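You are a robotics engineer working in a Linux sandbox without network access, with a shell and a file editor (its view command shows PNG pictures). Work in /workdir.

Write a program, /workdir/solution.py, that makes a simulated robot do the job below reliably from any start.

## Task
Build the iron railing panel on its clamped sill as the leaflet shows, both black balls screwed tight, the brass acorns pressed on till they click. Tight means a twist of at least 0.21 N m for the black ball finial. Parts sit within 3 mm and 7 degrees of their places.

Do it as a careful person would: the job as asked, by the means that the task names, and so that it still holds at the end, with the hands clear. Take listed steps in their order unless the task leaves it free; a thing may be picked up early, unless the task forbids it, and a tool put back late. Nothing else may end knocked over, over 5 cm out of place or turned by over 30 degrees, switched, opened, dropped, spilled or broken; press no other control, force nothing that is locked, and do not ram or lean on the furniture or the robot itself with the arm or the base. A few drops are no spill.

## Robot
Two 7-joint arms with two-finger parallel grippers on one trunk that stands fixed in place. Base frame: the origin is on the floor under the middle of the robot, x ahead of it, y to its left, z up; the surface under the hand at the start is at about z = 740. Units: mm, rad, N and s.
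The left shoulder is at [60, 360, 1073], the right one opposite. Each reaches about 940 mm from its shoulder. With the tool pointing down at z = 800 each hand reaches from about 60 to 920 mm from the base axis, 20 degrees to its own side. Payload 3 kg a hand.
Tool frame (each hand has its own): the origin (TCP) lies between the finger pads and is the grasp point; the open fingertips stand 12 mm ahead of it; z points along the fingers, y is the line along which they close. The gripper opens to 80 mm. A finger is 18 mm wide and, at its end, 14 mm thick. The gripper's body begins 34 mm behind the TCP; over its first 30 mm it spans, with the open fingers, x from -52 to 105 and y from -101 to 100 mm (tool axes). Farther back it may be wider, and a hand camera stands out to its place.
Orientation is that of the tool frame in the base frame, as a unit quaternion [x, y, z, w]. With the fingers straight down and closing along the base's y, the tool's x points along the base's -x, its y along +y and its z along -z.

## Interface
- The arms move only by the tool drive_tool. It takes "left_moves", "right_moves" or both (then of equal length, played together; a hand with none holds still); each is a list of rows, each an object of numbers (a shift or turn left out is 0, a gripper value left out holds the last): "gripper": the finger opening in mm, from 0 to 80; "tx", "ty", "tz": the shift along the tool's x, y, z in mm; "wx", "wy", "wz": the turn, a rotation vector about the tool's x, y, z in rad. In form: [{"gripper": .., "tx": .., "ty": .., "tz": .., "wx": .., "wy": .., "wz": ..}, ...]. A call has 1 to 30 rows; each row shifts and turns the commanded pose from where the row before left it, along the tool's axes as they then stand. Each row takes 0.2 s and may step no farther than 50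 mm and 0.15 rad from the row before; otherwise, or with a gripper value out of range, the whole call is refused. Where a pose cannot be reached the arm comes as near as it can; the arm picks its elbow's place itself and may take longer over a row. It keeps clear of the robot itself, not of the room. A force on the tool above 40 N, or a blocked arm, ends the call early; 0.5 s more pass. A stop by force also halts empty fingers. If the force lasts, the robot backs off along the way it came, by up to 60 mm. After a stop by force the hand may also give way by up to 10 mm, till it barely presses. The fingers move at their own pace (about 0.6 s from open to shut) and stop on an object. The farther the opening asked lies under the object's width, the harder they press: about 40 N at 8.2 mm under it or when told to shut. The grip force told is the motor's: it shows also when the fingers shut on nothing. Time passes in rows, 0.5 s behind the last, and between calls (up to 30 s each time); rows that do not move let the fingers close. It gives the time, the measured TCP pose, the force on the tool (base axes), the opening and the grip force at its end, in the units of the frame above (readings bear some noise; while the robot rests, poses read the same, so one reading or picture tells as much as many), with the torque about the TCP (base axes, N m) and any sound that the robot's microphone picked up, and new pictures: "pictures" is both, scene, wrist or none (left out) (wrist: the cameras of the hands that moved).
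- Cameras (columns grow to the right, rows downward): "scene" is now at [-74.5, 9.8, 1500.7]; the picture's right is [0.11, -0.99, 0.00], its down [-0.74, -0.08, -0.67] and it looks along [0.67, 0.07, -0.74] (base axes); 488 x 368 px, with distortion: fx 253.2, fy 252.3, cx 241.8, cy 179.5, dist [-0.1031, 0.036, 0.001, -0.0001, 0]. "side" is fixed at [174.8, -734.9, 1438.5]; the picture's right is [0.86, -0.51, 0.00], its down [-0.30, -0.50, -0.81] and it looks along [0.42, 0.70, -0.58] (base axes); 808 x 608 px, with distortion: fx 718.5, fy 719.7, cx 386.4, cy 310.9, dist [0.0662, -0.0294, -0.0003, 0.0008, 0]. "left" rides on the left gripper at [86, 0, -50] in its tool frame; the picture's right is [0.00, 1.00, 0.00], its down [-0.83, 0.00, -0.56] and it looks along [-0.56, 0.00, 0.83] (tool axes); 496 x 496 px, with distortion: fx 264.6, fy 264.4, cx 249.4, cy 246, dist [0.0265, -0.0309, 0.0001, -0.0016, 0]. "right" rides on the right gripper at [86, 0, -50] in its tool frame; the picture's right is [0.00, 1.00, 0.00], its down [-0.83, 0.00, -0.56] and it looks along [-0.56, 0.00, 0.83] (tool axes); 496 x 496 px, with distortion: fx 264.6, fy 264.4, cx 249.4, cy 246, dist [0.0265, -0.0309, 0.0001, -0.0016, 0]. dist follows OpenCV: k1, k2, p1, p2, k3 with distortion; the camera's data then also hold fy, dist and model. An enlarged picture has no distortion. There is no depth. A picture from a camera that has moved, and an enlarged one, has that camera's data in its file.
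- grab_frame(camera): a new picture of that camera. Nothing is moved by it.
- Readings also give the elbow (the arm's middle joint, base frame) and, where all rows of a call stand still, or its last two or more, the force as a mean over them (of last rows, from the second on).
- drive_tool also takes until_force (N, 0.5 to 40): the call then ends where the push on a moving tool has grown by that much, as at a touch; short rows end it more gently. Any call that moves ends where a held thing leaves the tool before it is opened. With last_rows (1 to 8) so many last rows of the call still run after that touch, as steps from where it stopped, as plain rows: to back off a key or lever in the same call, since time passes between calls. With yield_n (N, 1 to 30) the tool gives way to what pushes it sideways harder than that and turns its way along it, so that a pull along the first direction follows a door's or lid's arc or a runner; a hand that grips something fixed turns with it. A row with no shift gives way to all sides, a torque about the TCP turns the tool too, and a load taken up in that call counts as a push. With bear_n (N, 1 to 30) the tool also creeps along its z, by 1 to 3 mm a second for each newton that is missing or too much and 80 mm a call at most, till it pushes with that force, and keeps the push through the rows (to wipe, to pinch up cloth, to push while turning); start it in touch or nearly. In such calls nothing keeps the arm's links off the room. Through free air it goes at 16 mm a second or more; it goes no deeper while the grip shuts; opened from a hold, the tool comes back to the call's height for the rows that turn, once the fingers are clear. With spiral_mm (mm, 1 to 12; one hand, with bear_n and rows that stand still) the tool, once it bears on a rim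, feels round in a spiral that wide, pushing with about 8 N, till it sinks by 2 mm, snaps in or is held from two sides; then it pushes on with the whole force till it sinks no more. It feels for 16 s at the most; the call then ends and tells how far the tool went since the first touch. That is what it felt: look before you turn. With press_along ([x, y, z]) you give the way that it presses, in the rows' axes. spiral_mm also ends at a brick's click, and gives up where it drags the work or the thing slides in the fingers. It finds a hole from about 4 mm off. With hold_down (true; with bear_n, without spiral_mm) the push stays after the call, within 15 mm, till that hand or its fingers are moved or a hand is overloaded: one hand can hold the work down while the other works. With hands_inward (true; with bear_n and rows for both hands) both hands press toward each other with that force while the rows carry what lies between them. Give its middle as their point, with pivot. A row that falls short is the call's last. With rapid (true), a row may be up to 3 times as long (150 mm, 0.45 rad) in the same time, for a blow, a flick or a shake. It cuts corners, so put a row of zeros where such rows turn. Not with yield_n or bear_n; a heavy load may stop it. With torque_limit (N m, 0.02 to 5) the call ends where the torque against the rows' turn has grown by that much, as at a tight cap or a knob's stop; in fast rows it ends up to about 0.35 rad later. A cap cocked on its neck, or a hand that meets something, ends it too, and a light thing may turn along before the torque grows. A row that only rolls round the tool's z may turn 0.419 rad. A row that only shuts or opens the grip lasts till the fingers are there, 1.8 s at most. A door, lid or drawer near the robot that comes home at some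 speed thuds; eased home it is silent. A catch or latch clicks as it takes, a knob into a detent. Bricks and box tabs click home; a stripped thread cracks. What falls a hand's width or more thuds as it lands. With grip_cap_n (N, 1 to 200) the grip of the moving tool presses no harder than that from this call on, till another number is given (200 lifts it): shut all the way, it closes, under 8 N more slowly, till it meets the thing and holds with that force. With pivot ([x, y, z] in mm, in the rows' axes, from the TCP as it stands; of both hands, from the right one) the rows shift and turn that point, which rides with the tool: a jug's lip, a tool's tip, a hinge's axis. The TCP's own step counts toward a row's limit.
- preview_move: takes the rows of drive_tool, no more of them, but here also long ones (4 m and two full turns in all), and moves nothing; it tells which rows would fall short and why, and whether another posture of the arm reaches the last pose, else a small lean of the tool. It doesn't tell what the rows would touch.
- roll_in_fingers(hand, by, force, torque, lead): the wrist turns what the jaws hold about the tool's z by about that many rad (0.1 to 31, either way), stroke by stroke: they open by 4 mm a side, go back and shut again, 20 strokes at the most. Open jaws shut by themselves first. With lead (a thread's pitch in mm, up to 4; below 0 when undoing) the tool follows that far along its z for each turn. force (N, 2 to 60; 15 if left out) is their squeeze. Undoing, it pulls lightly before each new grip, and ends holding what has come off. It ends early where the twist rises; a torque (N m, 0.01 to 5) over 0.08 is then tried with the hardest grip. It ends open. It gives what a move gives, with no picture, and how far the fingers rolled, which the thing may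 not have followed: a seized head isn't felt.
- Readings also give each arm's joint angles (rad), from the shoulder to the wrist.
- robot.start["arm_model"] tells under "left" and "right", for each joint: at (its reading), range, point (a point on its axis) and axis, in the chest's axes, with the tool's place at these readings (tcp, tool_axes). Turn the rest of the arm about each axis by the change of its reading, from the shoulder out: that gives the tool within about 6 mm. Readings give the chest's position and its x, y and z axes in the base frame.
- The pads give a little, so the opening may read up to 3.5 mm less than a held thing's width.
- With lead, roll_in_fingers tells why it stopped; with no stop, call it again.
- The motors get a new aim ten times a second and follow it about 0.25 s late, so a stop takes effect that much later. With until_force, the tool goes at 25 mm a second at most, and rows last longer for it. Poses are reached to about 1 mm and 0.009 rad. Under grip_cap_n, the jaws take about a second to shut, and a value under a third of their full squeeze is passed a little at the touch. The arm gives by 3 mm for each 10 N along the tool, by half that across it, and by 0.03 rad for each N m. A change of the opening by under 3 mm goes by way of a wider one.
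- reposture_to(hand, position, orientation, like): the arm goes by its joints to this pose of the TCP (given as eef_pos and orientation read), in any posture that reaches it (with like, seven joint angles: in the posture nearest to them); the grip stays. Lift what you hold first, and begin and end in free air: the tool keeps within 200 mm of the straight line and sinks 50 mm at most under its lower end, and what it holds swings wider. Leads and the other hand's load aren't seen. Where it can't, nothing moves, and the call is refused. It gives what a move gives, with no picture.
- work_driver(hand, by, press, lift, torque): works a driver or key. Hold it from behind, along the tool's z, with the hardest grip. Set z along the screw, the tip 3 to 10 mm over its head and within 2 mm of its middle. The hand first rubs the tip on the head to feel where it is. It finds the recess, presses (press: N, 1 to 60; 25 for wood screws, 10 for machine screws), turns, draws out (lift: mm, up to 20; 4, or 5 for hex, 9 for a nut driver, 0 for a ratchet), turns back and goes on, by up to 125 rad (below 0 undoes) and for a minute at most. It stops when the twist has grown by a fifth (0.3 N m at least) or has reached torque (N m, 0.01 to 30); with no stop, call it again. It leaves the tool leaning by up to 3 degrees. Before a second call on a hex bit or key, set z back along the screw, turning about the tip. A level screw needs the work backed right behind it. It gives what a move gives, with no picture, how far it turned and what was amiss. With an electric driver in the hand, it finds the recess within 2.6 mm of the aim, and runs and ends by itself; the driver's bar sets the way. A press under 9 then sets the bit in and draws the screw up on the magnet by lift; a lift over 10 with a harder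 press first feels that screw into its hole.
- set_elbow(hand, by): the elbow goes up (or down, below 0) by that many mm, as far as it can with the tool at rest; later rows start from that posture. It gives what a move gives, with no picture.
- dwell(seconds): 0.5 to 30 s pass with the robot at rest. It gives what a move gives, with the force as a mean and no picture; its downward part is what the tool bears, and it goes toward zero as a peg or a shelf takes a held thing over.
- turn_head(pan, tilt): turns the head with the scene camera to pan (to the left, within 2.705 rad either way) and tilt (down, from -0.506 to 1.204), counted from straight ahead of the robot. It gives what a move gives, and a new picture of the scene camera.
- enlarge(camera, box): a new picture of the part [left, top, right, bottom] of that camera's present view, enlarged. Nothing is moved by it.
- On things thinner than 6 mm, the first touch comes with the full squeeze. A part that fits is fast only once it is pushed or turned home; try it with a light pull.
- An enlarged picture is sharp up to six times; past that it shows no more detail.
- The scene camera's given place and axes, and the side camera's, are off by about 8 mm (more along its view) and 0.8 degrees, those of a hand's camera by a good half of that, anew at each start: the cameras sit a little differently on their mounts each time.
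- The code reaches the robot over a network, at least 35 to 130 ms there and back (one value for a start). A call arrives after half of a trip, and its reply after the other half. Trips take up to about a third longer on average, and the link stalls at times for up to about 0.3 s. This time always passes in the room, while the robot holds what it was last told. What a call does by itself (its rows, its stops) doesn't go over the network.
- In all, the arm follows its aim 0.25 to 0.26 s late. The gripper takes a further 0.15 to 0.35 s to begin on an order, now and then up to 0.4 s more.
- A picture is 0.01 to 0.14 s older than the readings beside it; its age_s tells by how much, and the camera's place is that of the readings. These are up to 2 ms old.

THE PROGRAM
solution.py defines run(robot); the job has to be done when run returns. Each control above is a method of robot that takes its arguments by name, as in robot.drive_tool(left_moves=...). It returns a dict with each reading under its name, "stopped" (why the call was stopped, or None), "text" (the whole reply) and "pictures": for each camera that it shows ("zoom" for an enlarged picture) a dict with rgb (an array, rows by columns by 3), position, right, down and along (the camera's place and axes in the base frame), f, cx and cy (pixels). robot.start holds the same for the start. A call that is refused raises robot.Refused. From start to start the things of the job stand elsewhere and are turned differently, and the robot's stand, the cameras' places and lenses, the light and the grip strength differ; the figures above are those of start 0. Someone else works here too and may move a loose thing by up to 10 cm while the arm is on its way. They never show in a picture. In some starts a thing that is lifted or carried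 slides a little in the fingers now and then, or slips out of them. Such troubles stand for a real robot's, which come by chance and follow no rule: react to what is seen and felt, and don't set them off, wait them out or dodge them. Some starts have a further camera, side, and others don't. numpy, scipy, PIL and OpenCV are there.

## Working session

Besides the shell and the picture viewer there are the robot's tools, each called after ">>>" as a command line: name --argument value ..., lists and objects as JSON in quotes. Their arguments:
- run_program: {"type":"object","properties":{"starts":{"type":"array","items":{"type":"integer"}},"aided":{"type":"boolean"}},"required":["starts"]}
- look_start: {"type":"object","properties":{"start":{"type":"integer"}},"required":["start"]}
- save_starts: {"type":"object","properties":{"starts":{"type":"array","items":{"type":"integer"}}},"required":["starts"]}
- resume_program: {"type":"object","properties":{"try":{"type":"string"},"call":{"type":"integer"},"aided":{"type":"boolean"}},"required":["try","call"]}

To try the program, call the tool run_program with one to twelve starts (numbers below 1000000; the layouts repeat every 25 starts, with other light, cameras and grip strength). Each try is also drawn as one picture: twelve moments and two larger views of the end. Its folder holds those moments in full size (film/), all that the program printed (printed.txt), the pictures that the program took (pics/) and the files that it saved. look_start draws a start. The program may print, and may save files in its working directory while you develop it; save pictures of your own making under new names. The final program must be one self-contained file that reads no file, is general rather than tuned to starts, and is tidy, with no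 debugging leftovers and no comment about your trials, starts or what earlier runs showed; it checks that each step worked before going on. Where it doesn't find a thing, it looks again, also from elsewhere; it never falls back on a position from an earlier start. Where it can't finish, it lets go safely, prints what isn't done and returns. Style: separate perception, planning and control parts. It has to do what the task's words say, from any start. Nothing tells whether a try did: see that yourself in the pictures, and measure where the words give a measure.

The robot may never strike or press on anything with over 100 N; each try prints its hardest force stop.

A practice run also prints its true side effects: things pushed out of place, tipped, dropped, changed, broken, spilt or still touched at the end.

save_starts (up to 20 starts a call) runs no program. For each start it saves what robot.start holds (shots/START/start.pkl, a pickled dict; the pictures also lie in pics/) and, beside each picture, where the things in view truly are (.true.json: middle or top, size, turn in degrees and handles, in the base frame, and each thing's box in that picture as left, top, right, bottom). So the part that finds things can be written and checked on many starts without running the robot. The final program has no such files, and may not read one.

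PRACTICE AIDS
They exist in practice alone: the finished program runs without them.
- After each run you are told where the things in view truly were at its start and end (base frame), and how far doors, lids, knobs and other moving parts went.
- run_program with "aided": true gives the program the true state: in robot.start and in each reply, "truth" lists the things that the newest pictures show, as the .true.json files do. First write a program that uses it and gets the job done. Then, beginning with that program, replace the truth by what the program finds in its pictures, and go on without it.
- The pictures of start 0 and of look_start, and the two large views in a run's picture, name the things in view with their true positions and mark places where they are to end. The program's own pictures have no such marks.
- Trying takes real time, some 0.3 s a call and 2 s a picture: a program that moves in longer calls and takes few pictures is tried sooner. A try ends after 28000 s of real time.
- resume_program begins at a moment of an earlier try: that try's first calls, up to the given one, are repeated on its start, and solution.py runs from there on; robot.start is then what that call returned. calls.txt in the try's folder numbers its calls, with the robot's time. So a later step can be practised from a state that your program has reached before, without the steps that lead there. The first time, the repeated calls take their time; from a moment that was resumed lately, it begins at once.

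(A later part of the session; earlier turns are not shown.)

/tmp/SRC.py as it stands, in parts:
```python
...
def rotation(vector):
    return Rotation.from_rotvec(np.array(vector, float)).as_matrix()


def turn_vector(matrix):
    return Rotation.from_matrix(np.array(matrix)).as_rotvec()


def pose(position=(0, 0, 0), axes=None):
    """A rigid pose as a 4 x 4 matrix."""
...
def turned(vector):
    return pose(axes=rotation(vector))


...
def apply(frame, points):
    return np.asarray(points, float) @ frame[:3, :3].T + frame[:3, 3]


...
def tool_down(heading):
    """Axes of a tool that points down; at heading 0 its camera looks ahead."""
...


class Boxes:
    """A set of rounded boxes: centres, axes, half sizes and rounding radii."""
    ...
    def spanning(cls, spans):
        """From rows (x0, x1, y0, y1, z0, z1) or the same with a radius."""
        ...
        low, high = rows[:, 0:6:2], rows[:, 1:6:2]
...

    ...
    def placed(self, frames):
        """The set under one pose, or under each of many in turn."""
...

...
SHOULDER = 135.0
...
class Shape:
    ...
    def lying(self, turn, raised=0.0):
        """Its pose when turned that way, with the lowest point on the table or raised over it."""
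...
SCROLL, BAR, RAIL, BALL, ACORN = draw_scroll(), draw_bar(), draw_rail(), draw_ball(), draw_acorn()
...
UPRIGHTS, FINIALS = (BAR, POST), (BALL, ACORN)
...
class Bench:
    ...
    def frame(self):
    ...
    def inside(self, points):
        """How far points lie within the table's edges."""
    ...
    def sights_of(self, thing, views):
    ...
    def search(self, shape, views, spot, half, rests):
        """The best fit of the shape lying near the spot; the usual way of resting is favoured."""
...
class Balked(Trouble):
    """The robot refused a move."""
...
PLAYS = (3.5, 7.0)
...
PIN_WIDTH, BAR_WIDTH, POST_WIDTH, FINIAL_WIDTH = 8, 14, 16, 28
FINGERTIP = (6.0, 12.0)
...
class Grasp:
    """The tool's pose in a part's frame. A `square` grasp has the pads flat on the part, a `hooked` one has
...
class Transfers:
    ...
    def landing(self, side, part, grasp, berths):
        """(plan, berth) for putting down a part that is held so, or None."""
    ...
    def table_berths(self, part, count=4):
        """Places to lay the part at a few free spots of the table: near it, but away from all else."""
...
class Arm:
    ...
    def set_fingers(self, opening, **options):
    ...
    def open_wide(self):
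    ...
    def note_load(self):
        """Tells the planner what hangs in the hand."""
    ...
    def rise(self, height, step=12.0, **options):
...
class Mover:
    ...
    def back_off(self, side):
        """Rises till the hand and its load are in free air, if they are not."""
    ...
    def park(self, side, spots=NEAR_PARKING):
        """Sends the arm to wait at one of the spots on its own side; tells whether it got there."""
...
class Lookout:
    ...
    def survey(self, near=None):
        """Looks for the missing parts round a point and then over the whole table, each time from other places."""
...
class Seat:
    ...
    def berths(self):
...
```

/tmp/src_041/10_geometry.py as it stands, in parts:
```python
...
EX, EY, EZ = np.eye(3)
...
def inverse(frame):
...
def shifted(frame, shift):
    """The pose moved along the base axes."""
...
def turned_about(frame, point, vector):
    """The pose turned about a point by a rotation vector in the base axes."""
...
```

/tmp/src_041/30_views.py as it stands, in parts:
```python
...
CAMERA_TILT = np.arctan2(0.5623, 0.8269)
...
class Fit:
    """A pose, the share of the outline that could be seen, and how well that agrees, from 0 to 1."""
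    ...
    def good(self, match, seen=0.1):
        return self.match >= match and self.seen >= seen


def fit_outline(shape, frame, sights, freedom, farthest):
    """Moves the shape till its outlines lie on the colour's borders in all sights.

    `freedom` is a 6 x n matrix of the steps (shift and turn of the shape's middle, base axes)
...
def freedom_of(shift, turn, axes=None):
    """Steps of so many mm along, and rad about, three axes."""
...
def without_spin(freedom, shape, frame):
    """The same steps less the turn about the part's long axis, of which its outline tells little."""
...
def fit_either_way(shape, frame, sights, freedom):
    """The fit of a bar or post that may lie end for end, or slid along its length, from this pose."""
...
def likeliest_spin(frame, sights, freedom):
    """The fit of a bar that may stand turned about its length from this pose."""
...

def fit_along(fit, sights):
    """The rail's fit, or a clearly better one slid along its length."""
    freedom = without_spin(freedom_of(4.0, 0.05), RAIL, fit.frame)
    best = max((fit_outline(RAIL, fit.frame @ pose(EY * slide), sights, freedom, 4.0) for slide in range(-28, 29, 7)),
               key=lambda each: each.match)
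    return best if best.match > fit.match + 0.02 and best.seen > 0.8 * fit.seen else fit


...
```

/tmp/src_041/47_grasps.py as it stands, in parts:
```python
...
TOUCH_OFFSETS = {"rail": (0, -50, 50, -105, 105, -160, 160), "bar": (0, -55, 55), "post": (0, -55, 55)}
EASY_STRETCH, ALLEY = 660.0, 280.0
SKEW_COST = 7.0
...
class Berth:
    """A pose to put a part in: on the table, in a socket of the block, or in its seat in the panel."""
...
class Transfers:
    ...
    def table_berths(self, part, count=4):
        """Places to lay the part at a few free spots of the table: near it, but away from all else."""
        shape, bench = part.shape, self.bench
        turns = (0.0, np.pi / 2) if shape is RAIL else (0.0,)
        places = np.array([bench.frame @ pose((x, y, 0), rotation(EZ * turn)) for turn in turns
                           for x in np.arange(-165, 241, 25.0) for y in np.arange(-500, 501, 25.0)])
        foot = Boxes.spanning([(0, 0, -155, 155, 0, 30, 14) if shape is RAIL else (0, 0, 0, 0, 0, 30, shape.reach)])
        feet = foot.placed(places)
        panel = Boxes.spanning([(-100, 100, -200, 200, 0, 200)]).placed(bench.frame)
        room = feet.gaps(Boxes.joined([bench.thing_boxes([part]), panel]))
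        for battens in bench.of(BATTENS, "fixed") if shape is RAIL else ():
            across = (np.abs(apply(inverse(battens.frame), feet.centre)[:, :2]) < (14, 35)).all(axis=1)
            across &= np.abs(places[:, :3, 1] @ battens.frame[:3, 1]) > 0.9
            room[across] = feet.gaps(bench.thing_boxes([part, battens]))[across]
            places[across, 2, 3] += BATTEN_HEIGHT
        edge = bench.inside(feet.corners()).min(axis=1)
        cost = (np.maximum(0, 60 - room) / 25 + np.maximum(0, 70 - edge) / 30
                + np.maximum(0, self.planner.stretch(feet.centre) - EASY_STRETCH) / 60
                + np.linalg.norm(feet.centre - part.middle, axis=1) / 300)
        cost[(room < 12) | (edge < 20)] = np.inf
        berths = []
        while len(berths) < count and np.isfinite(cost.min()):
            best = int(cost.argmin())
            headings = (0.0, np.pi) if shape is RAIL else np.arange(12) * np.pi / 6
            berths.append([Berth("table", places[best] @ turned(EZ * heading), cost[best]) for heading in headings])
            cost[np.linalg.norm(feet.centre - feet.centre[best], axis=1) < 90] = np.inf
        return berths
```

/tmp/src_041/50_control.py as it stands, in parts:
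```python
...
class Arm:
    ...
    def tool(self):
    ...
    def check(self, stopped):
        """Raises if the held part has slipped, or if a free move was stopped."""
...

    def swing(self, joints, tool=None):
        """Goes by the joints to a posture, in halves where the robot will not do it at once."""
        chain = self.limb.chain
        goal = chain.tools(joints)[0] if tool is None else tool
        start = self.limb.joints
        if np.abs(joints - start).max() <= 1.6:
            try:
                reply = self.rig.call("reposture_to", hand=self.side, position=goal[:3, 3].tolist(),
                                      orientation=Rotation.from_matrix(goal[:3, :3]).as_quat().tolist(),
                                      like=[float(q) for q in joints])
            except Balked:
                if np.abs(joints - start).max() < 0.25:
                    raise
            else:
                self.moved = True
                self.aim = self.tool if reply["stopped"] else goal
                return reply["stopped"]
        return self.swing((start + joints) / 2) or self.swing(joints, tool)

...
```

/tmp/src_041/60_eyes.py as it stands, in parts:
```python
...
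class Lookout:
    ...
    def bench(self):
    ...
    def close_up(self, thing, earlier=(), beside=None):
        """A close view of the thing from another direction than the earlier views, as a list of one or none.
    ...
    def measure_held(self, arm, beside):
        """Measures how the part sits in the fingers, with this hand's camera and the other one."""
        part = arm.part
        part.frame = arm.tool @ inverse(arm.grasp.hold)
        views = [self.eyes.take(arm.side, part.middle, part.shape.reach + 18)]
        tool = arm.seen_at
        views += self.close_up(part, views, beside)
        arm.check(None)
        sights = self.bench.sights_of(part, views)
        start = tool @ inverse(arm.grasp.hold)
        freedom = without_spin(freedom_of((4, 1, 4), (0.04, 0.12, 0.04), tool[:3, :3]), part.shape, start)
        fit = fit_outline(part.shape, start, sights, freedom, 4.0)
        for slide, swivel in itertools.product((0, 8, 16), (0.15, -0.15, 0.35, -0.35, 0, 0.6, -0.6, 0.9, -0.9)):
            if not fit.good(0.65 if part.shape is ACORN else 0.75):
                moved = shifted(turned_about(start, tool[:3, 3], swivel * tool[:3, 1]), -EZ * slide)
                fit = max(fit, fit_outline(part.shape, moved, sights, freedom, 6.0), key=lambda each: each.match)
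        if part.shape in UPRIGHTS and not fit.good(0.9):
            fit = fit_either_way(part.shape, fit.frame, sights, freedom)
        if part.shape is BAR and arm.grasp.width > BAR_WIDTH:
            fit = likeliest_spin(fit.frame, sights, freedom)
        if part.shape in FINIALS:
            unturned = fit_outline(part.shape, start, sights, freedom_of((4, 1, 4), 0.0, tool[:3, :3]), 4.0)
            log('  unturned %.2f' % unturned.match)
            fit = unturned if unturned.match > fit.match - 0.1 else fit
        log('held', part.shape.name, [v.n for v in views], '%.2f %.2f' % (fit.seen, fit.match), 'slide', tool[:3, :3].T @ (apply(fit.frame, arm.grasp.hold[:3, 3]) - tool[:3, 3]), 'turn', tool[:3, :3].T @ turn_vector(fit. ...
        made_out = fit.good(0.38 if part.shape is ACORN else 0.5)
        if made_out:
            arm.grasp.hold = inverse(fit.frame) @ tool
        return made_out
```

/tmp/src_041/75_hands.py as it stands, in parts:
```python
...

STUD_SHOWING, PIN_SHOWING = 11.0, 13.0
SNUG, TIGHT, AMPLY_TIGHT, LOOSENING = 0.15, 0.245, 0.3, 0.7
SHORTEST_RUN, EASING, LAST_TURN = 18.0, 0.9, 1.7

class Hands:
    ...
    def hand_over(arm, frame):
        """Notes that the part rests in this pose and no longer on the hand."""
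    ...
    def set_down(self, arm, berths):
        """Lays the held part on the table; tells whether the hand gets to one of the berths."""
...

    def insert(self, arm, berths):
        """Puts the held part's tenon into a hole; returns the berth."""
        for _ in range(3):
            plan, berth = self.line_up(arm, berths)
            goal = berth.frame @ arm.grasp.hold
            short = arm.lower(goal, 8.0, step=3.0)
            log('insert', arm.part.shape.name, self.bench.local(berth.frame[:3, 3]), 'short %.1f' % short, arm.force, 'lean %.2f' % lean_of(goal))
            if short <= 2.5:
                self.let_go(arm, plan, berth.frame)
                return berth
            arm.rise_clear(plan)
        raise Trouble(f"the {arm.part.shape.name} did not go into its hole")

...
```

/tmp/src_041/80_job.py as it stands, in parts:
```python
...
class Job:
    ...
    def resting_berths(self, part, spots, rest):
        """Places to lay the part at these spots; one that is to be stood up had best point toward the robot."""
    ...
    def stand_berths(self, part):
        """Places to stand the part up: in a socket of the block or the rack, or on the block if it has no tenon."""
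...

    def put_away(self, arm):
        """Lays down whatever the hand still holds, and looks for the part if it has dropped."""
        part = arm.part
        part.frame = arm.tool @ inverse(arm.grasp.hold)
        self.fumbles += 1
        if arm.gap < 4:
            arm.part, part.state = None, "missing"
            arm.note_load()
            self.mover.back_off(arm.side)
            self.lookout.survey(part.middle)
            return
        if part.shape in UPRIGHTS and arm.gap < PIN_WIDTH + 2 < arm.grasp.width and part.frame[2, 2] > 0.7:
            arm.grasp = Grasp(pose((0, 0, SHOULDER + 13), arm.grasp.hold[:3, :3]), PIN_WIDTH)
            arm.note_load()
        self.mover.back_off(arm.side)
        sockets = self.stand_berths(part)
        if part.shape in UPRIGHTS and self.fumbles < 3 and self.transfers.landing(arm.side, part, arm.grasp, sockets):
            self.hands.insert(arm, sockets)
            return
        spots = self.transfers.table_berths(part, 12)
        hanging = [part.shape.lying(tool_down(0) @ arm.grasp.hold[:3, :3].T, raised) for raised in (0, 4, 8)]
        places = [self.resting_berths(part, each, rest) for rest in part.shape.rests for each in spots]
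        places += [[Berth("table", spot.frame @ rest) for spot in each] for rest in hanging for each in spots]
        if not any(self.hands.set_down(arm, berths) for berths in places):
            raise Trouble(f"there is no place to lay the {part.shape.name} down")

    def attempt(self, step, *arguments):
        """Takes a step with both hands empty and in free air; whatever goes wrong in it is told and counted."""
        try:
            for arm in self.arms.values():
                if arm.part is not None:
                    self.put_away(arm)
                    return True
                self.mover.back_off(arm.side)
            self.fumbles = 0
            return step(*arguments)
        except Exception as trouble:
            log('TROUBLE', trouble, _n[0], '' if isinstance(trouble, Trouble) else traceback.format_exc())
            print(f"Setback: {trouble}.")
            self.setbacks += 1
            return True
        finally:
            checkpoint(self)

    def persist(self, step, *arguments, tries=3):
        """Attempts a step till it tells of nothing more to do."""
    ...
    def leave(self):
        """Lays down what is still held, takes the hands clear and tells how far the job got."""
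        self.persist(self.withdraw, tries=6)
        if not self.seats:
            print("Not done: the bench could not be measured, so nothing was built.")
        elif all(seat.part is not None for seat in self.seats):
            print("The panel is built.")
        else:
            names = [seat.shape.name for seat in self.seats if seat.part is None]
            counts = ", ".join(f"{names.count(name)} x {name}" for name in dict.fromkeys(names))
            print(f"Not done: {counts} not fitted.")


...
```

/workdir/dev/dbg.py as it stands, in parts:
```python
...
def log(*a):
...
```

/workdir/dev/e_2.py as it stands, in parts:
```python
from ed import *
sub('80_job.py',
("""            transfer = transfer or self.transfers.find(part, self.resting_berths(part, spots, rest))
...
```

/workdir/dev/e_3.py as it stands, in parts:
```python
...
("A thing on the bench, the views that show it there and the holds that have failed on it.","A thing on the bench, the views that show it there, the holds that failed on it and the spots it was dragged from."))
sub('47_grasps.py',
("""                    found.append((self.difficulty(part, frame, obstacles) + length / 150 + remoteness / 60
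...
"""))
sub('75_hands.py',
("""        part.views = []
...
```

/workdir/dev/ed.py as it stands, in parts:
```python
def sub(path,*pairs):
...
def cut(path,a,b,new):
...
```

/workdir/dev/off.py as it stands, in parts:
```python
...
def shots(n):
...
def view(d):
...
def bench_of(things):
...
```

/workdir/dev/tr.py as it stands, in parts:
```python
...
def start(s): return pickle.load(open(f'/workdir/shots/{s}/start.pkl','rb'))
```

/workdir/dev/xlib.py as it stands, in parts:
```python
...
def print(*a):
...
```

```bash
cd /workdir; sed -n 220,246p runs/041_start180/trace.txt | cut -c1-220; sed -n 2170,2178p runs/041_start180/trace.txt | cut -c1-220;  sed -n 246,285p runs/041_start180/out.txt | cut -c1-220; sed -n 2672,2680p runs/041_start180/trace.txt | cut -c1-320; sed -n 2770,2778p runs/041_start180/trace.txt | cut -c1-320
```

```text
220 487/2.9 406.4 reposture_to {'hand': 'right'} [[315.9, -236.9, 823.4], [0.2, -0.3, -0.9], 79.8, 0.1]
221 488/1.6 408.3 reposture_to {'hand': 'right'} [[274.8, -267.8, 817.5], [-0.3, 0.8, 0.3], 79.8, 0.0]
222 490/1.3 410.3 reposture_to {'hand': 'right'} [[231.3, -290.1, 820.2], [0.4, 0.2, 0.3], 79.8, 0.0]
223 491/1.0 411.4 dwell {'seconds': 0.5} []
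224 492/1.1 None enlarge {'camera': 'right', 'box': [128, 118, 376, 366]} ['2.01 times; it has an f, cx and cy of its own']
225 reposture_to REFUSED the robot refused reposture_to: it found no way there; nothing moved
226 494/1.4 414.3 reposture_to {'hand': 'right'} [[236.2, -264.7, 835.0], [0.3, -0.4, -0.3], 79.8, 0.1]
227 reposture_to REFUSED the robot refused reposture_to: it found no way there; nothing moved
228 reposture_to REFUSED the robot refused reposture_to: it found no way there; nothing moved
229 496/0.9 415.8 reposture_to {'hand': 'right'} [[235.7, -262.4, 835.8], [0.7, 0.1, -0.5], 79.8, 0.1]
230 reposture_to REFUSED the robot refused reposture_to: it found no way there; nothing moved
231 497/1.0 417.0 reposture_to {'hand': 'right'} [[235.0, -262.8, 835.8], [-0.4, -0.3, -0.2], 79.8, 0.1]
232 reposture_to REFUSED the robot refused reposture_to: it found no way there; nothing moved
233 498/0.8 418.3 reposture_to {'hand': 'right'} [[234.3, -262.3, 835.5], [0.8, 1.1, -0.1], 79.8, 0.1]
234 reposture_to REFUSED the robot refused reposture_to: it found no way there; nothing moved
235 499/0.9 419.4 reposture_to {'hand': 'right'} [[233.4, -262.5, 835.6], [0.0, 0.0, -0.4], 79.8, 0.1]
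236 reposture_to REFUSED the robot refused reposture_to: it found no way there; nothing moved
237 500/0.7 420.6 reposture_to {'hand': 'right'} [[233.4, -262.6, 835.5], [-0.1, 0.4, 0.4], 79.8, 0.0]
238 reposture_to REFUSED the robot refused reposture_to: it found no way there; nothing moved
239 501/0.8 421.8 reposture_to {'hand': 'right'} [[233.4, -262.6, 835.5], [0.2, -0.2, -0.2], 79.8, 0.0]
240 reposture_to REFUSED the robot refused reposture_to: it found no way there; nothing moved
241 502/1.0 423.0 reposture_to {'hand': 'right'} [[233.4, -262.6, 835.5], [0.1, -0.3, -0.4], 79.8, 0.0]
242 reposture_to REFUSED the robot refused reposture_to: it found no way there; nothing moved
243 503/0.9 424.2 reposture_to {'hand': 'right'} [[233.4, -262.6, 835.5], [-0.1, 0.0, 0.0], 79.8, 0.0]
244 reposture_to REFUSED the robot refused reposture_to: it found no way there; nothing moved
245 504/0.8 425.4 reposture_to {'hand': 'right'} [[233.4, -262.6, 835.5], [0.6, 0.6, 0.1], 79.8, 0.0]
246 reposture_to REFUSED the robot refused reposture_to: it found no way there; nothing moved
2170 reposture_to REFUSED the robot refused reposture_to: it found no way there; nothing moved
2171 1493/0.8 1578.7 reposture_to {'hand': 'right'} [[233.4, -262.6, 835.5], [-0.7, -0.2, 0.5], 79.8, 0.1]
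2172 reposture_to REFUSED the robot refused reposture_to: it found no way there; nothing moved
2173 reposture_to REFUSED maximum recursion depth exceeded
2174 1496/2.5 1581.6 reposture_to {'hand': 'right'} [[239.2, -283.3, 820.5], [-0.2, -0.6, -0.1], 79.8, 0.1]
2175 1497/0.9 1582.7 dwell {'seconds': 0.5} []
2176 1498/1.0 None enlarge {'camera': 'right', 'box': [127, 118, 374, 365]} ['2.01 times; it has an f, cx and cy of its own']
2177 1501/2.5 1586.1 reposture_to {'hand': 'right'} [[232.1, -281.9, 820.9], [-0.6, 0.3, 0.2], 79.8, 0.0]
2178 1503/2.3 1588.9 reposture_to {'hand': 'right'} [[224.4, -273.2, 823.2], [0.6, -0.9, -0.4], 79.8, 0.0]
still there rail 133 0.15 0.89 0.1
  above 0.3
grip rail left short -0.7 gap 25.0 of 25.0 [-0.1 -0.5  0. ] lean 0.00
TROUBLE the rail has slipped in the left hand 2675 
-- call 2675 t 2387.8 real 2472 cpu 127
TROUBLE the left arm was stopped: stopped (left hand): the held thing left the tool; the commanded pose is now the measured one 2677 
-- call 2677 t 2389.5 real 2529 cpu 128
  perch rail [  0.    0.  167.8] 0.21 0.00
  perch rail [  0.    0.  171.8] 0.21 0.00
  perch rail [  0.    0.  175.8] 0.20 0.00
  perch rail [  0.    0.  179.8] 0.16 0.01
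  perch rail [  0.    0.  183.8] 0.16 0.02
  perch rail [  0.    0.  187.8] 0.15 0.00
  perch rail [  0.    0.  191.8] 0.20 0.00
  found? rail [-132.2    19.57   14.93] 0.60 0.98
TROUBLE the next rail had to be searched for 2710 
-- call 2710 t 2429.9 real 2561 cpu 131
inspect rail [144, 145, 146] 1.00 0.83 [-131.95   19.45   16.  ] (0.23465931028362222, 0.0004108642776279484)
transfer rail [-131.95   19.45   16.  ] -> seat [  0.    0.  167.8] left width 25 cost 0.51 leans 0.00 0.00
still there rail 147 0.35 0.93 0.5
  above 0.5
grip rail left short 0.6 gap 24.6 of 25.0 [-1.2  0.   0.6] lean 0.00
held rail [148, 149] 0.53 0.94 slide [-0.56  0.05  1.01] turn [0.   6.25 6.21]
rail before [ 0.7 -0.4 -4.8] [ 0.05 -0.01 -0.01]
rail short -0.6 [ 0.8  0.2 -3.8] [ 0.05 -0.01  0.02] [-0.35 -0.49 -0.61]
seated? rail [150, 151] 0.30 0.97 [-0.16  0.43 -1.03] lean 0.001
-- call 2757 t 2513.8 real 2619 cpu 135
-- call 2757 t 2513.8 real 2619 cpu 135
inspect ball [152, 153] 1.00 0.87 [135.29 236.09  19.  ] (0.3151298280812744, 0.010030112379126965)
transfer ball [135.29 236.09  19.  ] -> seat [   0.  -150.   171.8] left width 28 cost 1.06 leans 0.00 0.00
still there ball 154 1.00 0.92 0.1
  above 0.7
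grip ball left short -0.5 gap 28.3 of 28.0 [ 0.1 -0.1  0.5] lean 0.00
TROUBLE the right arm was stopped: stopped (left hand): the held thing left the tool; the commanded pose is now the measured one 2776 
-- call 2776 t 2541.6 real 2634 cpu 136
  found? ball [135.55 237.96  18.88] 1.00 0.92
-- call 2783 t 2549.7 real 2638 cpu 137
inspect ball [157, 158] 1.00 0.94 [135.54 238.1   19.  ] (0.14459896316282092, 0.007878912564458688)
transfer ball [135.54 238.1   19.  ] -> seat [   0.  -150.   171.8] left width 28 cost 1.09 leans 0.00 0.00
still there ball 159 1.00 0.94 0.4
2672 2418/1.2 2383.6 drive_tool {'left_moves': 4, 'until_force': 5.0} [[276.9, -56.0, 759.3], [-0.5, -0.1, 0.4], 39.1, 0.0]
2673 2419/1.9 2384.8 drive_tool {'left_moves': [{'gripper': 0.0}]} [[276.6, -56.0, 759.3], [-0.1, -0.5, 0.0], 25.0, 38.2]
2674 2455/35.9 2386.3 drive_tool {'left_moves': 4} [[276.6, -55.7, 806.6], [-0.3, 0.5, -4.7], 25.0, 38.3]
2675 2472/16.2 2387.8 reposture_to {'hand': 'left'} ['heard: thud', [276.8, -55.7, 959.0], [-0.3, 0.4, -0.4], 0.0, 30.2]
2676 2528/56.4 2388.7 reposture_to {'hand': 'left'} ['stopped (left hand): the held thing left the tool; the commanded pose is now the measured one', [276.9, -55.9, 959.1], [-0.4, 0.0, -0.9], 0.0, 29.4]
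2677 2529/0.5 2389.5 reposture_to {'hand': 'left'} [[276.6, -56.1, 958.1], [0.6, 0.1, -0.5], 0.0, 29.4]
2678 2530/1.0 2391.6 reposture_to {'hand': 'right'} [[404.9, -499.3, 1033.9], [-0.1, 0.0, -0.5], 79.8, 0.1]
2679 2530/0.5 2392.8 dwell {'seconds': 0.5} []
2680 2533/3.0 None enlarge {'camera': 'right', 'box': [65, 56, 440, 431]} ['1.31 times; it has an f, cx and cy of its own']
2770 2630/0.9 2534.1 drive_tool {'left_moves': 9, 'until_force': 5.0} [[550.2, 155.8, 772.7], [-0.5, 0.0, -0.5], 42.1, 0.0]
2771 2630/0.5 2535.5 drive_tool {'left_moves': 4, 'until_force': 5.0} [[550.0, 156.0, 767.5], [0.2, -0.4, 0.1], 42.1, 0.1]
2772 2631/0.6 2536.8 drive_tool {'left_moves': [{'gripper': 0.0}]} [[550.1, 156.0, 767.6], [0.1, -0.1, 0.5], 28.3, 37.6]
2773 2632/0.9 2538.2 drive_tool {'left_moves': 4} [[549.7, 156.7, 816.0], [0.4, 0.5, -1.2], 28.3, 37.8]
2774 2633/1.0 2539.9 reposture_to {'hand': 'right'} [[329.9, -344.8, 1130.2], [-0.1, 0.1, 1.1], 79.8, 0.1]
2775 2633/0.4 2540.8 reposture_to {'hand': 'right'} ['stopped (left hand): the held thing left the tool; the commanded pose is now the measured one', [329.8, -345.6, 1129.7], [-1.0, 0.1, 0.0], 79.8, 0.0]
2776 2634/0.3 2541.6 reposture_to {'hand': 'right'} [[329.9, -344.9, 1129.8], [0.3, -0.3, -0.4], 79.8, 0.1]
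2777 2634/0.5 2543.3 drive_tool {'left_moves': [{'gripper': 80.0}]} [[549.8, 156.6, 816.3], [-0.4, 0.0, -1.3], 79.9, 0.1]
2778 2635/1.0 2545.9 reposture_to {'hand': 'left'} [[526.6, 112.7, 1034.0], [-0.5, -0.3, 0.4], 79.9, 0.0]
```

```bash
cd /workdir/dev; cat ed.py; cat > /tmp/edit1.py <<'E'
from ed import sub
sub('50_control.py',
('''    def swing(self, joints, tool=None):''','''    def swing(self, joints, tool=None, halvings=5):'''),
('''        return self.swing((start + joints) / 2) or self.swing(joints, tool)''',
'''        if not halvings:
            raise Balked(f"the {self.side} arm does not get into its posture")
        return self.swing((start + joints) / 2, None, halvings - 1) or self.swing(joints, tool, halvings - 1)'''))
sub('30_views.py',
('''        return self.match >= match and self.seen >= seen
''','''        return self.match >= match and self.seen >= seen

    def support(self):
        """The share of the outline that agrees, beyond what would by chance."""
        return self.seen * (self.match - 0.4)
'''),
('''def fit_along(fit, sights):''','''def fit_held(shape, start, tool, sights, rolled):
    """The fit of a part that may have slid and swivelled between the pads, or have `rolled` about its length."""
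    freedom = without_spin(freedom_of((4, 1, 4), (0.04, 0.12, 0.04), tool[:3, :3]), shape, start)
    fit = fit_outline(shape, start, sights, freedom, 4.0)
    for swivel, slide in itertools.product((0, 0.15, -0.15, 0.35, -0.35, 0.6, -0.6, 0.9, -0.9), (0, 8, 16)):
        if not fit.good(0.65 if shape is ACORN else 0.75, WELL_SEEN):
            moved = shifted(turned_about(start, tool[:3, 3], swivel * tool[:3, 1]), -EZ * slide)
            fit = max(fit, fit_outline(shape, moved, sights, freedom, 6.0), key=Fit.support)
    if shape in UPRIGHTS and not fit.good(0.9):
        fit = fit_either_way(shape, fit.frame, sights, freedom)
    if rolled:
        fit = likeliest_spin(fit.frame, sights, freedom)
    if shape in FINIALS:
        unturned = fit_outline(shape, start, sights, freedom_of((4, 1, 4), 0.0, tool[:3, :3]), 4.0)
        fit = unturned if unturned.match > fit.match - 0.1 else fit
    return fit


def fit_along(fit, sights):'''))
s=open('/workdir/src/60_eyes.py').read()
a=s.index("        views += self.close_up(part, views, beside)\n");b=s.index("        log('held'")
s=s[:a]+'''        start = tool @ inverse(arm.grasp.hold)
        for _ in range(2):
            views += self.close_up(part, views, beside)
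            arm.check(None)
            fit = fit_held(part.shape, start, tool, self.bench.sights_of(part, views),
                           part.shape is BAR and arm.grasp.width > BAR_WIDTH)
            if fit.good(0.55 if part.shape is ACORN else 0.7, WELL_SEEN):
                break
'''+s[b:]
open('/workdir/src/60_eyes.py','w').write(s)
E
PYTHONPATH=. python3 /tmp/edit1.py; sed -n 1,30p ../src/30_views.py; sed -n 60,161p ../src/10_geometry.py
```

```text
def sub(path,*pairs):
    path='/workdir/src/'+path
    s=open(path).read()
    for a,b in pairs:
        assert a in s,(path,a)
        s=s.replace(a,b)
    open(path,'w').write(s)
def cut(path,a,b,new):
    path='/workdir/src/'+path
    s=open(path).read();i=s.index(a);j=s.index(b,i) if b else len(s)
    open(path,'w').write(s[:i]+new+s[j:])
# ======================================================================
# Perception: pictures and outlines
# ======================================================================

CAMERA_TILT = np.arctan2(0.5623, 0.8269)
CAMERA_MOUNT = pose((86, 0, -50), axes_from((-np.sin(CAMERA_TILT), 0, np.cos(CAMERA_TILT)),
                                            (-np.cos(CAMERA_TILT), 0, -np.sin(CAMERA_TILT))))


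def colour_tone(image, colour):
    """Below 0 where a picture, scaled so that the table is white, shows this colour."""
    r, g, b = np.moveaxis(image, -1, 0)
    if colour == "iron":
        return np.maximum((r - 0.55 * np.minimum(b, 0.9) - 0.2) / 0.1, (g - 1.35 * r - 0.07) / 0.05)
    if colour == "brass":
        return (b - 0.62 * g + 0.04) / 0.12
    if colour == "walnut":
        return np.maximum(g - 0.68, 2 * (b - 0.97 * r)) / 0.12
    if colour == "cherry":
        return np.minimum((g - 0.915 * r) / 0.035, (0.95 - b + 4 * np.maximum(0, 1.12 * g - b)) / 0.1)
    return np.maximum(1.17 * r - b, 0.6 - r) / 0.12


class View:
    """A picture with its camera. `image` is scaled so that the bare table is (1, 1, 1);
    `robot` holds the robot's boxes at that moment: all of them, and the dark ones.
    `tool` is the pose of the hand that took the picture."""

    def __init__(self, image, frame, lens, distortion=(0, 0, 0, 0, 0), valid=None, robot=None):
        self.image, self.frame, self.robot = image, frame, robot
def nudged(frame, step):
    """The pose after a small step (shift, turn) along its own axes."""
    return frame @ pose(step[:3], rotation(step[3:]))


def between(a, b, share):
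    turn = turn_vector(a[:3, :3].T @ b[:3, :3])
    return pose(a[:3, 3] + share * (b[:3, 3] - a[:3, 3]), a[:3, :3] @ rotation(share * turn))


def apart(a, b):
    """Distance (mm) and angle (rad) between two poses."""
    return (float(np.linalg.norm(a[:3, 3] - b[:3, 3])),
            float(np.linalg.norm(turn_vector(a[:3, :3].T @ b[:3, :3]))))


def angle_between(a, b):
    return float(np.arccos(np.clip(unit(a) @ unit(b), -1, 1)))


def heading_of(frame):
    return float(np.arctan2(frame[1, 0], frame[0, 0]))


def tool_down(heading):
    """Axes of a tool that points down; at heading 0 its camera looks ahead."""
    return rotation(EZ * heading) @ np.diag([-1.0, 1.0, -1.0])


class Boxes:
    """A set of rounded boxes: centres, axes, half sizes and rounding radii."""

    def __init__(self, centre, axes, half, radius):
        self.centre, self.axes, self.half, self.radius = centre, axes, half, radius

    @classmethod
    def spanning(cls, spans):
        """From rows (x0, x1, y0, y1, z0, z1) or the same with a radius."""
        rows = np.array([tuple(s) + (0.0,) * (7 - len(s)) for s in spans], float).reshape(-1, 7)
        low, high = rows[:, 0:6:2], rows[:, 1:6:2]
        return cls((low + high) / 2, np.tile(np.eye(3), (len(rows), 1, 1)), np.abs(high - low) / 2, rows[:, 6])

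    @classmethod
    def capsule(cls, a, b, radius):
        a, b = np.asarray(a, float), np.asarray(b, float)
        along = unit(b - a)
        axes = axes_from(along, np.eye(3)[np.argmin(np.abs(along))])
        half = np.array([[0, 0, np.linalg.norm(b - a) / 2]])
        return cls(((a + b) / 2)[None], axes[None], half, np.array([float(radius)]))

    @classmethod
    def joined(cls, sets):
        sets = list(sets) or [cls.spanning([])]
        return cls(*(np.concatenate([getattr(s, key) for s in sets]) for key in ("centre", "axes", "half", "radius")))

    def __len__(self):
        return len(self.radius)

    def placed(self, frames):
        """The set under one pose, or under each of many in turn."""
        frames = np.asarray(frames).reshape(-1, 4, 4)
        turn = frames[:, :3, :3]
        centre = np.einsum("nij,kj->nki", turn, self.centre) + frames[:, None, :3, 3]
        return Boxes(centre.reshape(-1, 3), (turn[:, None] @ self.axes[None]).reshape(-1, 3, 3),
                     np.tile(self.half, (len(frames), 1)), np.tile(self.radius, len(frames)))

    def grown(self, margin):
        return Boxes(self.centre, self.axes, self.half, self.radius + margin)

    def corners(self):
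        signs = np.array(list(itertools.product((-1, 1), repeat=3)))
        local = signs[None] * (self.half + self.radius[:, None])[:, None]
        return self.centre[:, None] + np.einsum("nij,nkj->nki", self.axes, local)

    def gaps(self, other, most=80.0):
        """For each box a lower bound of its distance to the other set, told up to `most`."""
        out = np.full(len(self), most)
        if not len(self) or not len(other):
            return out
        local = np.einsum("nmi,mij->nmj", self.centre[:, None] - other.centre[None], other.axes)
        outside = local - np.clip(local, -other.half, other.half)
        reach = np.linalg.norm(self.half, axis=1) + self.radius
        i, j = np.nonzero(np.linalg.norm(outside, axis=2) - reach[:, None] - other.radius < most)
        if not len(i):
            return out
        mine, theirs = self.axes[i].transpose(0, 2, 1), other.axes[j].transpose(0, 2, 1)
        offset = self.centre[i] - other.centre[j]
        line = offset
        for _ in range(2):
            near = np.einsum("pk,pki->pi", np.clip(np.einsum("pi,pki->pk", line, theirs),
                                                   -other.half[j], other.half[j]), theirs)
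            line = offset + np.einsum("pk,pki->pi", np.clip(np.einsum("pi,pki->pk", near - offset, mine),
                                                            -self.half[i], self.half[i]), mine)
        crossed = np.cross(mine[:, :, None], theirs[:, None]).reshape(-1, 9, 3)
        ways = np.concatenate([mine, theirs, crossed, (line - near)[:, None]], axis=1)
        length = np.linalg.norm(ways, axis=2)
        ways = ways / np.maximum(length, 1e-9)[..., None]
        gap = (np.abs(ways @ offset[..., None]) - np.abs(ways @ self.axes[i]) @ self.half[i][..., None]
               - np.abs(ways @ other.axes[j]) @ other.half[j][..., None])[..., 0]
        gap = np.where(length > 1e-3, gap, -np.inf).max(axis=1) - self.radius[i] - other.radius[j]
        np.minimum.at(out, i, gap)
        return out
```

```bash
cd /workdir/dev; cat > /tmp/edit2.py <<'E'
from ed import sub
sub('30_views.py',
('''    for swivel, slide in itertools.product((0, 0.15, -0.15, 0.35, -0.35, 0.6, -0.6, 0.9, -0.9), (0, 8, 16)):
        if not fit.good(0.65 if shape is ACORN else 0.75, WELL_SEEN):
''','''    if not fit.good(0.65 if shape is ACORN else 0.75, WELL_SEEN):
        for swivel, slide in itertools.product((0, 0.15, -0.15, 0.35, -0.35, 0.6, -0.6, 0.9, -0.9), (0, 8, 16)):
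'''),
('''(-np.cos(CAMERA_TILT), 0, -np.sin(CAMERA_TILT))))
''','''(-np.cos(CAMERA_TILT), 0, -np.sin(CAMERA_TILT))))
WELL_SEEN = 0.25
'''))
E
PYTHONPATH=. python3 /tmp/edit2.py
cat > t73.py <<'E'
from off import *
import re,os
log=lambda *a:None
for rd in sorted(glob.glob('/workdir/runs/041_*')+glob.glob('/workdir/runs/037_*'))[int(sys.argv[1])::2]:
    run,st=re.search(r'(\d+)_start(\d+)',rd).groups();S=None
    for l in open(rd+'/out.txt'):
        m=re.match(r'held (\w+) \[(.*?)\] (\S+) (\S+) slide \[(.*?)\] turn \[(.*?)\]',l)
        if not m: continue
        name,ns,seen,match,slide,turn=m.groups();ns=[int(x) for x in ns.split(',')];slide=np.array(slide.split(),float);turn=np.array(turn.split(),float)
        if float(seen)>0.27 and float(match)>0.9 and np.abs(slide).max()<3 and np.abs(turn).max()<80: continue
        S=S or shots((int(run),int(st)))
        views=[view(S[n]) for n in ns];d=S[ns[0]]
        b=bench_of(S[ns[-1]]['things']);part=[t for t in b.things if t.state=='held'][0]
        tool=d['tools'][d['name']];start=part.frame
        t=time.time();fit=fit_held(part.shape,start,tool,b.sights_of(part,views),False)
        s2=tool[:3,:3].T@(apply(fit.frame,(inverse(start)@tool)[:3,3])-tool[:3,3]);t2=tool[:3,:3].T@turn_vector(fit.frame[:3,:3]@start[:3,:3].T)*1000
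        flag=np.abs(s2-slide).max()>1 or np.abs(t2-turn).max()>30
        if flag or fit.seen<.25 or time.time()-t>2: print('DIFF' if flag else 'same',run,st,name,ns,seen,match,slide,turn,'-> %.2f %.2f'%(fit.seen,fit.match),s2,t2,'%.1fs'%(time.time()-t),flush=True)
E
(python3 t73.py 0 > /tmp/o0 2>&1 & python3 t73.py 1 > /tmp/o1 2>&1; wait); cat /tmp/o0 /tmp/o1
```

```text
DIFF 037 151 acorn [156, 157] 0.51 0.70 [ 0.29  0.13 -0.58] [-38.04 -31.73  -0.05] -> 0.52 0.60 [ 1.09 -0.45 -0.81] [0. 0. 0.] 0.1s
DIFF 037 155 scroll [89, 90] 0.55 0.79 [ 1.68 -0.96  0.9 ] [-12.51  31.99 -14.22] -> 0.53 0.80 [ 6.03 -0.78  5.92] [-12.19  -1.28 -15.16] 0.2s
same 037 161 bar [95, 96] 0.23 0.99 [-2.7   0.01 -0.09] [ 1.34 34.18  0.12] -> 0.23 0.99 [-2.74 -0.19  0.03] [-0.62 35.55 -0.04] 0.7s
DIFF 037 161 bar [97, 98] 0.24 0.96 [ 0.96 -0.11 -0.39] [  2.82 -29.46   0.08] -> 0.26 0.95 [-0.09 -0.2   0.47] [   2.78 -131.16   -0.07] 0.8s
same 037 161 bar [99, 100] 0.24 0.98 [-0.29 -0.04  0.7 ] [ 0.76 -1.89  0.05] -> 0.24 0.99 [-0.44 -0.14  0.76] [-0.67  0.25 -0.05] 0.7s
DIFF 037 164 bar [78, 79] 0.24 0.98 [2.56 0.05 0.6 ] [  2.72 -30.99   0.01] -> 0.26 0.97 [0.39 0.   0.39] [   1.69 -154.03   -0.12] 0.7s
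DIFF 037 164 bar [80, 81] 0.23 0.96 [ 0.01 -0.07  0.23] [1.48 2.11 0.06] -> 0.25 0.94 [1.74 0.   0.94] [-0.22 96.42 -0.17] 0.7s
same 041 155 bar [91, 92] 0.20 0.75 [ 0.7   0.01 -0.47] [ 4.03 -9.03 -0.01] -> 0.19 0.74 [ 0.77 -0.13 -0.51] [  4.86 -11.42  -0.01] 1.0s
same 041 155 rail [128, 129] 0.18 0.99 [-0.31  0.11  0.83] [-0.   -3.05  1.19] -> 0.18 0.99 [-0.3   0.1   0.36] [-0.   -2.12 -0.04] 1.9s
DIFF 041 155 acorn [171, 172] 0.36 0.57 [-0.76 -0.28  0.12] [0. 0. 0.] -> 0.36 0.66 [-1.65 -0.66  0.33] [37.6   7.39  7.31] 1.3s
DIFF 041 178 acorn [147, 148] 0.40 0.72 [-0.66 -0.22  0.58] [0. 0. 0.] -> 0.40 0.71 [-1.54 -1.51 -0.06] [0. 0. 0.] 0.1s
same 041 181 scroll [38, 39] 0.66 0.70 [-0.67  0.05  0.58] [-0.79 15.49 11.66] -> 0.66 0.70 [-0.67  0.25  0.44] [ 1.85 14.83 12.95] 2.1s
DIFF 041 181 bar [67, 68] 0.37 0.87 [-0.44 -0.14 -0.29] [1.11 2.56 0.  ] -> 0.37 0.87 [ 0.85  0.06 -0.58] [-0.39  0.44  0.  ] 0.8s
DIFF 041 181 bar [74, 75] 0.42 0.90 [ 0.24 -0.06 -0.45] [ 1.2  -0.44  0.  ] -> 0.42 0.90 [-0.86 -0.15 -0.65] [ 1.74 -0.18  0.  ] 0.2s
DIFF 041 185 scroll [58, 59] 0.66 0.86 [-0.81  0.08  1.51] [ 0.26  2.73 -2.91] -> 0.66 0.86 [-0.89 -0.22  0.42] [ 1.74  2.76 -4.63] 0.2s
same 041 192 bar [125, 126] 0.18 0.86 [0.15 0.21 1.72] [  1.67 -51.69  -8.52] -> 0.18 0.88 [0.04 0.14 1.69] [  1.76 -50.3   -8.76] 1.4s
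DIFF 037 154 scroll [60, 61] 0.73 0.78 [-0.58 -0.01  1.08] [-7.14 15.15  9.85] -> 0.73 0.78 [0.69 0.14 1.94] [-8.11 12.17 11.47] 0.1s
DIFF 037 157 scroll [38, 39] 0.68 0.87 [-0.08  0.2   1.  ] [  0.21 -46.11  -3.99] -> 0.68 0.87 [1.26 0.32 1.86] [  1.93 -46.99  -1.93] 0.1s
DIFF 037 157 bar [88, 89] 0.26 0.87 [-1.43  0.11  0.04] [-5.48 14.73 -0.36] -> 0.25 0.84 [-0.78  0.16 -2.19] [-6.02  5.98 -0.34] 0.6s
DIFF 037 157 bar [115, 116] 0.75 0.78 [ 0.3  -0.2  -1.21] [ -0.09 -15.08   2.61] -> 0.75 0.78 [-1.19 -0.1  -1.52] [ -0.09 -14.19   0.79] 0.5s
DIFF 037 157 bar [167, 168] 0.31 0.92 [ 2.32 -0.14  0.22] [  -0.34 -110.9     0.59] -> 0.31 0.94 [ 3.5  -0.04 -0.06] [   0.26 -111.15   -0.3 ] 0.1s
DIFF 037 163 bar [91, 92] 0.42 0.84 [0.67 0.23 0.05] [ 8.15 -3.42  0.03] -> 0.42 0.84 [ 1.97  0.01 -0.36] [ 6.36 -2.03  0.02] 0.6s
DIFF 037 163 acorn [178, 179] 0.39 0.66 [-0.6   0.35  0.35] [0. 0. 0.] -> 0.39 0.66 [-1.63 -0.01  0.07] [0. 0. 0.] 0.1s
DIFF 037 166 bar [81, 82] 0.41 0.87 [ 1.01  0.   -0.52] [ -2.07 -13.46  -0.01] -> 0.40 0.88 [ 2.1   0.38 -1.44] [ -2.01 -13.32  -0.03] 0.4s
DIFF 037 171 acorn [153, 154] 0.62 0.79 [-0.27 -0.12 -0.04] [0. 0. 0.] -> 0.62 0.79 [ 0.46 -0.34  1.12] [0. 0. 0.] 0.1s
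same 041 177 rail [112, 113] 0.21 0.96 [-0.81  0.02  0.47] [ 0.   -5.33 -0.94] -> 0.21 0.97 [-1.16 -0.42  0.11] [-0.08 -6.15 -1.09] 2.2s
DIFF 041 186 bar [76, 77] 0.17 0.80 [ 57.83  -0.81 150.2 ] [    1.19 -2733.45    -5.7 ] -> 0.38 0.93 [-1.45 -0.13  9.02] [0.05 0.87 0.  ] 0.6s
```

```bash
cd /workdir/dev; cat > /tmp/edit2.py <<'E'
from ed import sub
sub('30_views.py',
('''    if not fit.good(0.65 if shape is ACORN else 0.75, WELL_SEEN):
''','''    if not fit.good(0.65 if shape is ACORN else 0.75):
'''),
('''        """The share of the outline that agrees, beyond what would by chance."""
        return self.seen * (self.match - 0.4)''','''        """How far the outline agrees beyond chance, counted less where little of it is seen."""
        return min(1.0, self.seen / WELL_SEEN) * (self.match - 0.4)'''))
sub('47_grasps.py',
('''        turns = (0.0, np.pi / 2) if shape is RAIL else (0.0,)
        places = np.array([bench.frame @ pose((x, y, 0), rotation(EZ * turn)) for turn in turns
                           for x in np.arange(-165, 241, 25.0) for y in np.arange(-500, 501, 25.0)])
        foot = Boxes.spanning([(0, 0, -155, 155, 0, 30, 14) if shape is RAIL else (0, 0, 0, 0, 0, 30, shape.reach)])
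        feet = foot.placed(places)
''','''        turns = [rotation(EZ * turn) for turn in np.arange(0, 6.2, np.pi / 2 if shape is RAIL else np.pi / 6)]
        places = np.array([bench.frame @ pose((x, y, 0), turn) for turn in turns
                           for x in np.arange(-165, 241, 25.0) for y in np.arange(-500, 501, 25.0)])
        feet = Boxes.spanning([FOOTPRINTS.get(shape.name, (0, 0, 0, 0, 0, 30, shape.reach))]).placed(places)
'''),
('''            best = int(cost.argmin())
            headings = (0.0, np.pi) if shape is RAIL else np.arange(12) * np.pi / 6
            berths.append([Berth("table", places[best] @ turned(EZ * heading), cost[best]) for heading in headings])
            cost[np.linalg.norm(feet.centre - feet.centre[best], axis=1) < 90] = np.inf
''','''            away = np.linalg.norm(feet.centre - feet.centre[cost.argmin()], axis=1)
            berths.append([Berth("table", places[k], cost[k]) for k in np.nonzero((away < 1) & np.isfinite(cost))[0]])
            cost[away < 90] = np.inf
'''),
('''EASY_STRETCH, ALLEY''','''FOOTPRINTS = {"rail": (0, 0, -155, 155, 0, 30, 14), "bar": (-60, 60, 0, 0, 0, 30, 30), "post": (-60, 60, 0, 0, 0, 30, 30)}
EASY_STRETCH, ALLEY'''))
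E
PYTHONPATH=. python3 /tmp/edit2.py;  (python3 t73.py 0 > /tmp/o0 2>&1 & python3 t73.py 1 > /tmp/o1 2>&1; wait); cat /tmp/o0 /tmp/o1 | grep -v " 0\.[0-2]s$" | cut -c1-200; time python3 t71.py
```

```text
same 041 155 bar [91, 92] 0.20 0.75 [ 0.7   0.01 -0.47] [ 4.03 -9.03 -0.01] -> 0.19 0.74 [ 0.77 -0.13 -0.51] [  4.86 -11.42  -0.01] 1.0s
DIFF 041 155 acorn [171, 172] 0.36 0.57 [-0.76 -0.28  0.12] [0. 0. 0.] -> 0.36 0.66 [-1.65 -0.66  0.33] [37.6   7.39  7.31] 1.0s
DIFF 041 181 bar [67, 68] 0.37 0.87 [-0.44 -0.14 -0.29] [1.11 2.56 0.  ] -> 0.37 0.87 [ 0.85  0.06 -0.58] [-0.39  0.44  0.  ] 0.4s
same 041 192 bar [125, 126] 0.18 0.86 [0.15 0.21 1.72] [  1.67 -51.69  -8.52] -> 0.18 0.88 [0.04 0.14 1.69] [  1.76 -50.3   -8.76] 1.4s
same 037 154 scroll [40, 41] 0.69 0.73 [-0.38  0.08  0.95] [-3.66 10.88 -6.44] -> 0.69 0.73 [ 0.17 -0.46  0.59] [-5.2  10.98 -8.74] 2.2s
DIFF 037 157 bar [88, 89] 0.26 0.87 [-1.43  0.11  0.04] [-5.48 14.73 -0.36] -> 0.25 0.84 [-0.78  0.16 -2.19] [-6.02  5.98 -0.34] 0.6s
DIFF 037 157 bar [115, 116] 0.75 0.78 [ 0.3  -0.2  -1.21] [ -0.09 -15.08   2.61] -> 0.75 0.78 [-1.19 -0.1  -1.52] [ -0.09 -14.19   0.79] 0.6s
DIFF 037 163 bar [91, 92] 0.42 0.84 [0.67 0.23 0.05] [ 8.15 -3.42  0.03] -> 0.42 0.84 [ 1.97  0.01 -0.36] [ 6.36 -2.03  0.02] 0.4s
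DIFF 037 166 bar [81, 82] 0.41 0.87 [ 1.01  0.   -0.52] [ -2.07 -13.46  -0.01] -> 0.40 0.88 [ 2.1   0.38 -1.44] [ -2.01 -13.32  -0.03] 0.5s
DIFF 041 186 bar [76, 77] 0.17 0.80 [ 57.83  -0.81 150.2 ] [    1.19 -2733.45    -5.7 ] -> 0.38 0.93 [-1.45 -0.13  9.02] [0.05 0.87 0.  ] 0.6s
[[  -0.     1.    -0.   604.9]
 [   1.     0.     0.   294.7]
 [   0.     0.    -1.  1106.8]
 [   0.     0.     0.     1. ]] [[   1.      0.     -0.    604.66]
 [   0.     -0.92    0.4   294.21]
 [  -0.     -0.4    -0.92 1092.61]
 [   0.      0.      0.      1.  ]]
11 [array([-165.,  325.,    0.]), array([-140., -375.,    0.]), array([ 185., -300.,    0.]), array([ 185., -400.,    0.]), array([ 185., -500.,    0.]), array([ 160., -200.,    0.]), array([160., 100.,   0.]), array([-165.,  225.,    0.]), array([235., 425.,   0.]), array([-140., -475.,    0.]), array([ 110., -450.,    0.])]
2 True | 6 True | 12 False | 12 False | 6 False | 4 False | 2 True | 2 True | 2 True | 6 False | 2 False | 
2 True | 6 True | 12 False | 12 False | 6 False | 4 False | 2 True | 2 True | 2 True | 6 False | 2 False | 
2 True | 6 True | 12 False | 12 False | 6 False | 4 False | 2 True | 2 True | 2 True | 6 False | 2 False | 
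real	0m4.577s
user	0m4.477s
sys	0m0.242s
```

```bash
cd /workdir/dev; cat > /tmp/edit3.py <<'E'
from ed import sub,cut
cut('80_job.py','    def put_away(self, arm):','    def attempt(self','''    def put_away(self, arm):
        """Lays down whatever the hand still holds, and looks for the part if it has dropped or had no place."""
        part = arm.part
        part.frame = arm.tool @ inverse(arm.grasp.hold)
        self.fumbles += 1
        if arm.gap < EMPTY_GAP or self.fumbles > 5 or not self.lay_down(arm):
            self.hands.shed(arm)
            self.lookout.survey(part.middle)

    def lay_down(self, arm):
        """Stands the held part in a socket or lays it on the table; tells whether there was a place."""
        part = arm.part
        if part.shape in UPRIGHTS and arm.gap < PIN_WIDTH + 2 < arm.grasp.width and part.frame[2, 2] > 0.7:
            arm.grasp = Grasp(pose((0, 0, SHOULDER + 15), arm.grasp.hold[:3, :3]), PIN_WIDTH)
            arm.note_load()
        self.mover.back_off(arm.side)
        sockets = self.stand_berths(part)
        if part.shape in UPRIGHTS and self.fumbles < 3 and self.transfers.landing(arm.side, part, arm.grasp, sockets):
            self.hands.insert(arm, sockets)
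            return True
        spots = self.transfers.table_berths(part, 12)
        inner = sorted(spots, key=lambda each: -min(self.bench.inside(each[0].frame[:3, 3]), 2 * part.shape.reach))
        hanging = [part.shape.lying(tool_down(0) @ arm.grasp.hold[:3, :3].T, raised) for raised in (0, 4, 8)]
        places = [self.resting_berths(part, each, rest) for rest in part.shape.rests for each in spots]
        places += [[Berth("table", spot.frame @ rest) for spot in each] for rest in hanging for each in inner]
        if any(self.hands.set_down(arm, berths) for berths in places):
            return True
        self.mover.park(arm.side)
        return False

''')
sub('80_job.py',('self.persist(self.withdraw, tries=6)','self.persist(self.withdraw, tries=9)'))
sub('75_hands.py',('''    def insert(self, arm, berths):''','''    def shed(self, arm):
        """Gives up a part, lowered till it touches if it is still in the fingers; it then counts as missing."""
        part = arm.part
        if arm.gap >= EMPTY_GAP:
            arm.rise(self.bench.level + FINGERTIP[1] - arm.aim[2, 3], 5.0, until_force=3.0)
            arm.set_fingers(min(80.0, arm.gap + 2 * PLAYS[-1]))
        self.hand_over(arm, arm.tool @ inverse(arm.grasp.hold))
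        part.state = "missing"
        arm.rise(np.clip(self.bench.level + 260 - arm.aim[2, 3], 0, 200), until_force=20.0)
        self.mover.back_off(arm.side)
        arm.open_wide()

    def insert(self, arm, berths):'''),
('''STUD_SHOWING, PIN_SHOWING = 11.0, 13.0
''','''STUD_SHOWING, PIN_SHOWING = 11.0, 13.0
EMPTY_GAP = 4.0
'''))
E
PYTHONPATH=. python3 /tmp/edit3.py; cat b5.py; cat e6.py; cat build.sh; grep -h "^held bar.*slide" ../runs/0[34]*/out.txt | awk '{ if ($0 ~ /slide \[[^]]* ([5-9]|1[0-9])\.[0-9]+ *\]/) print }' | head -20
```

```text
def body(job):
    job.take_step(BAR)
_run=run
def run(robot):
    try: _run(robot)
    except Exception: log(traceback.format_exc())
    log('time',time.time()-_t0,time.process_time())
#!/bin/bash
# usage: build.sh [extra dev files]  -> solution.py (development build)
cd /workdir
{ for f in src/[0-9]*.py; do cat $f; printf '\n\n'; done; cat dev/dbg.py; for f in "$@"; do cat dev/$f; done; } > solution.py
python3 -m py_compile solution.py && rm -rf __pycache__
held bar [90, 91] 0.27 0.90 slide [-8.16 -0.35 14.28] turn [-14.6  244.82  -0.93]
held bar [169, 170] 0.32 0.82 slide [5.61 0.16 5.85] turn [ 0.25 -1.8  -0.34]
held bar [83, 84] 0.65 0.95 slide [-0.69  0.23 11.51] turn [1.84 3.45 0.01]
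```

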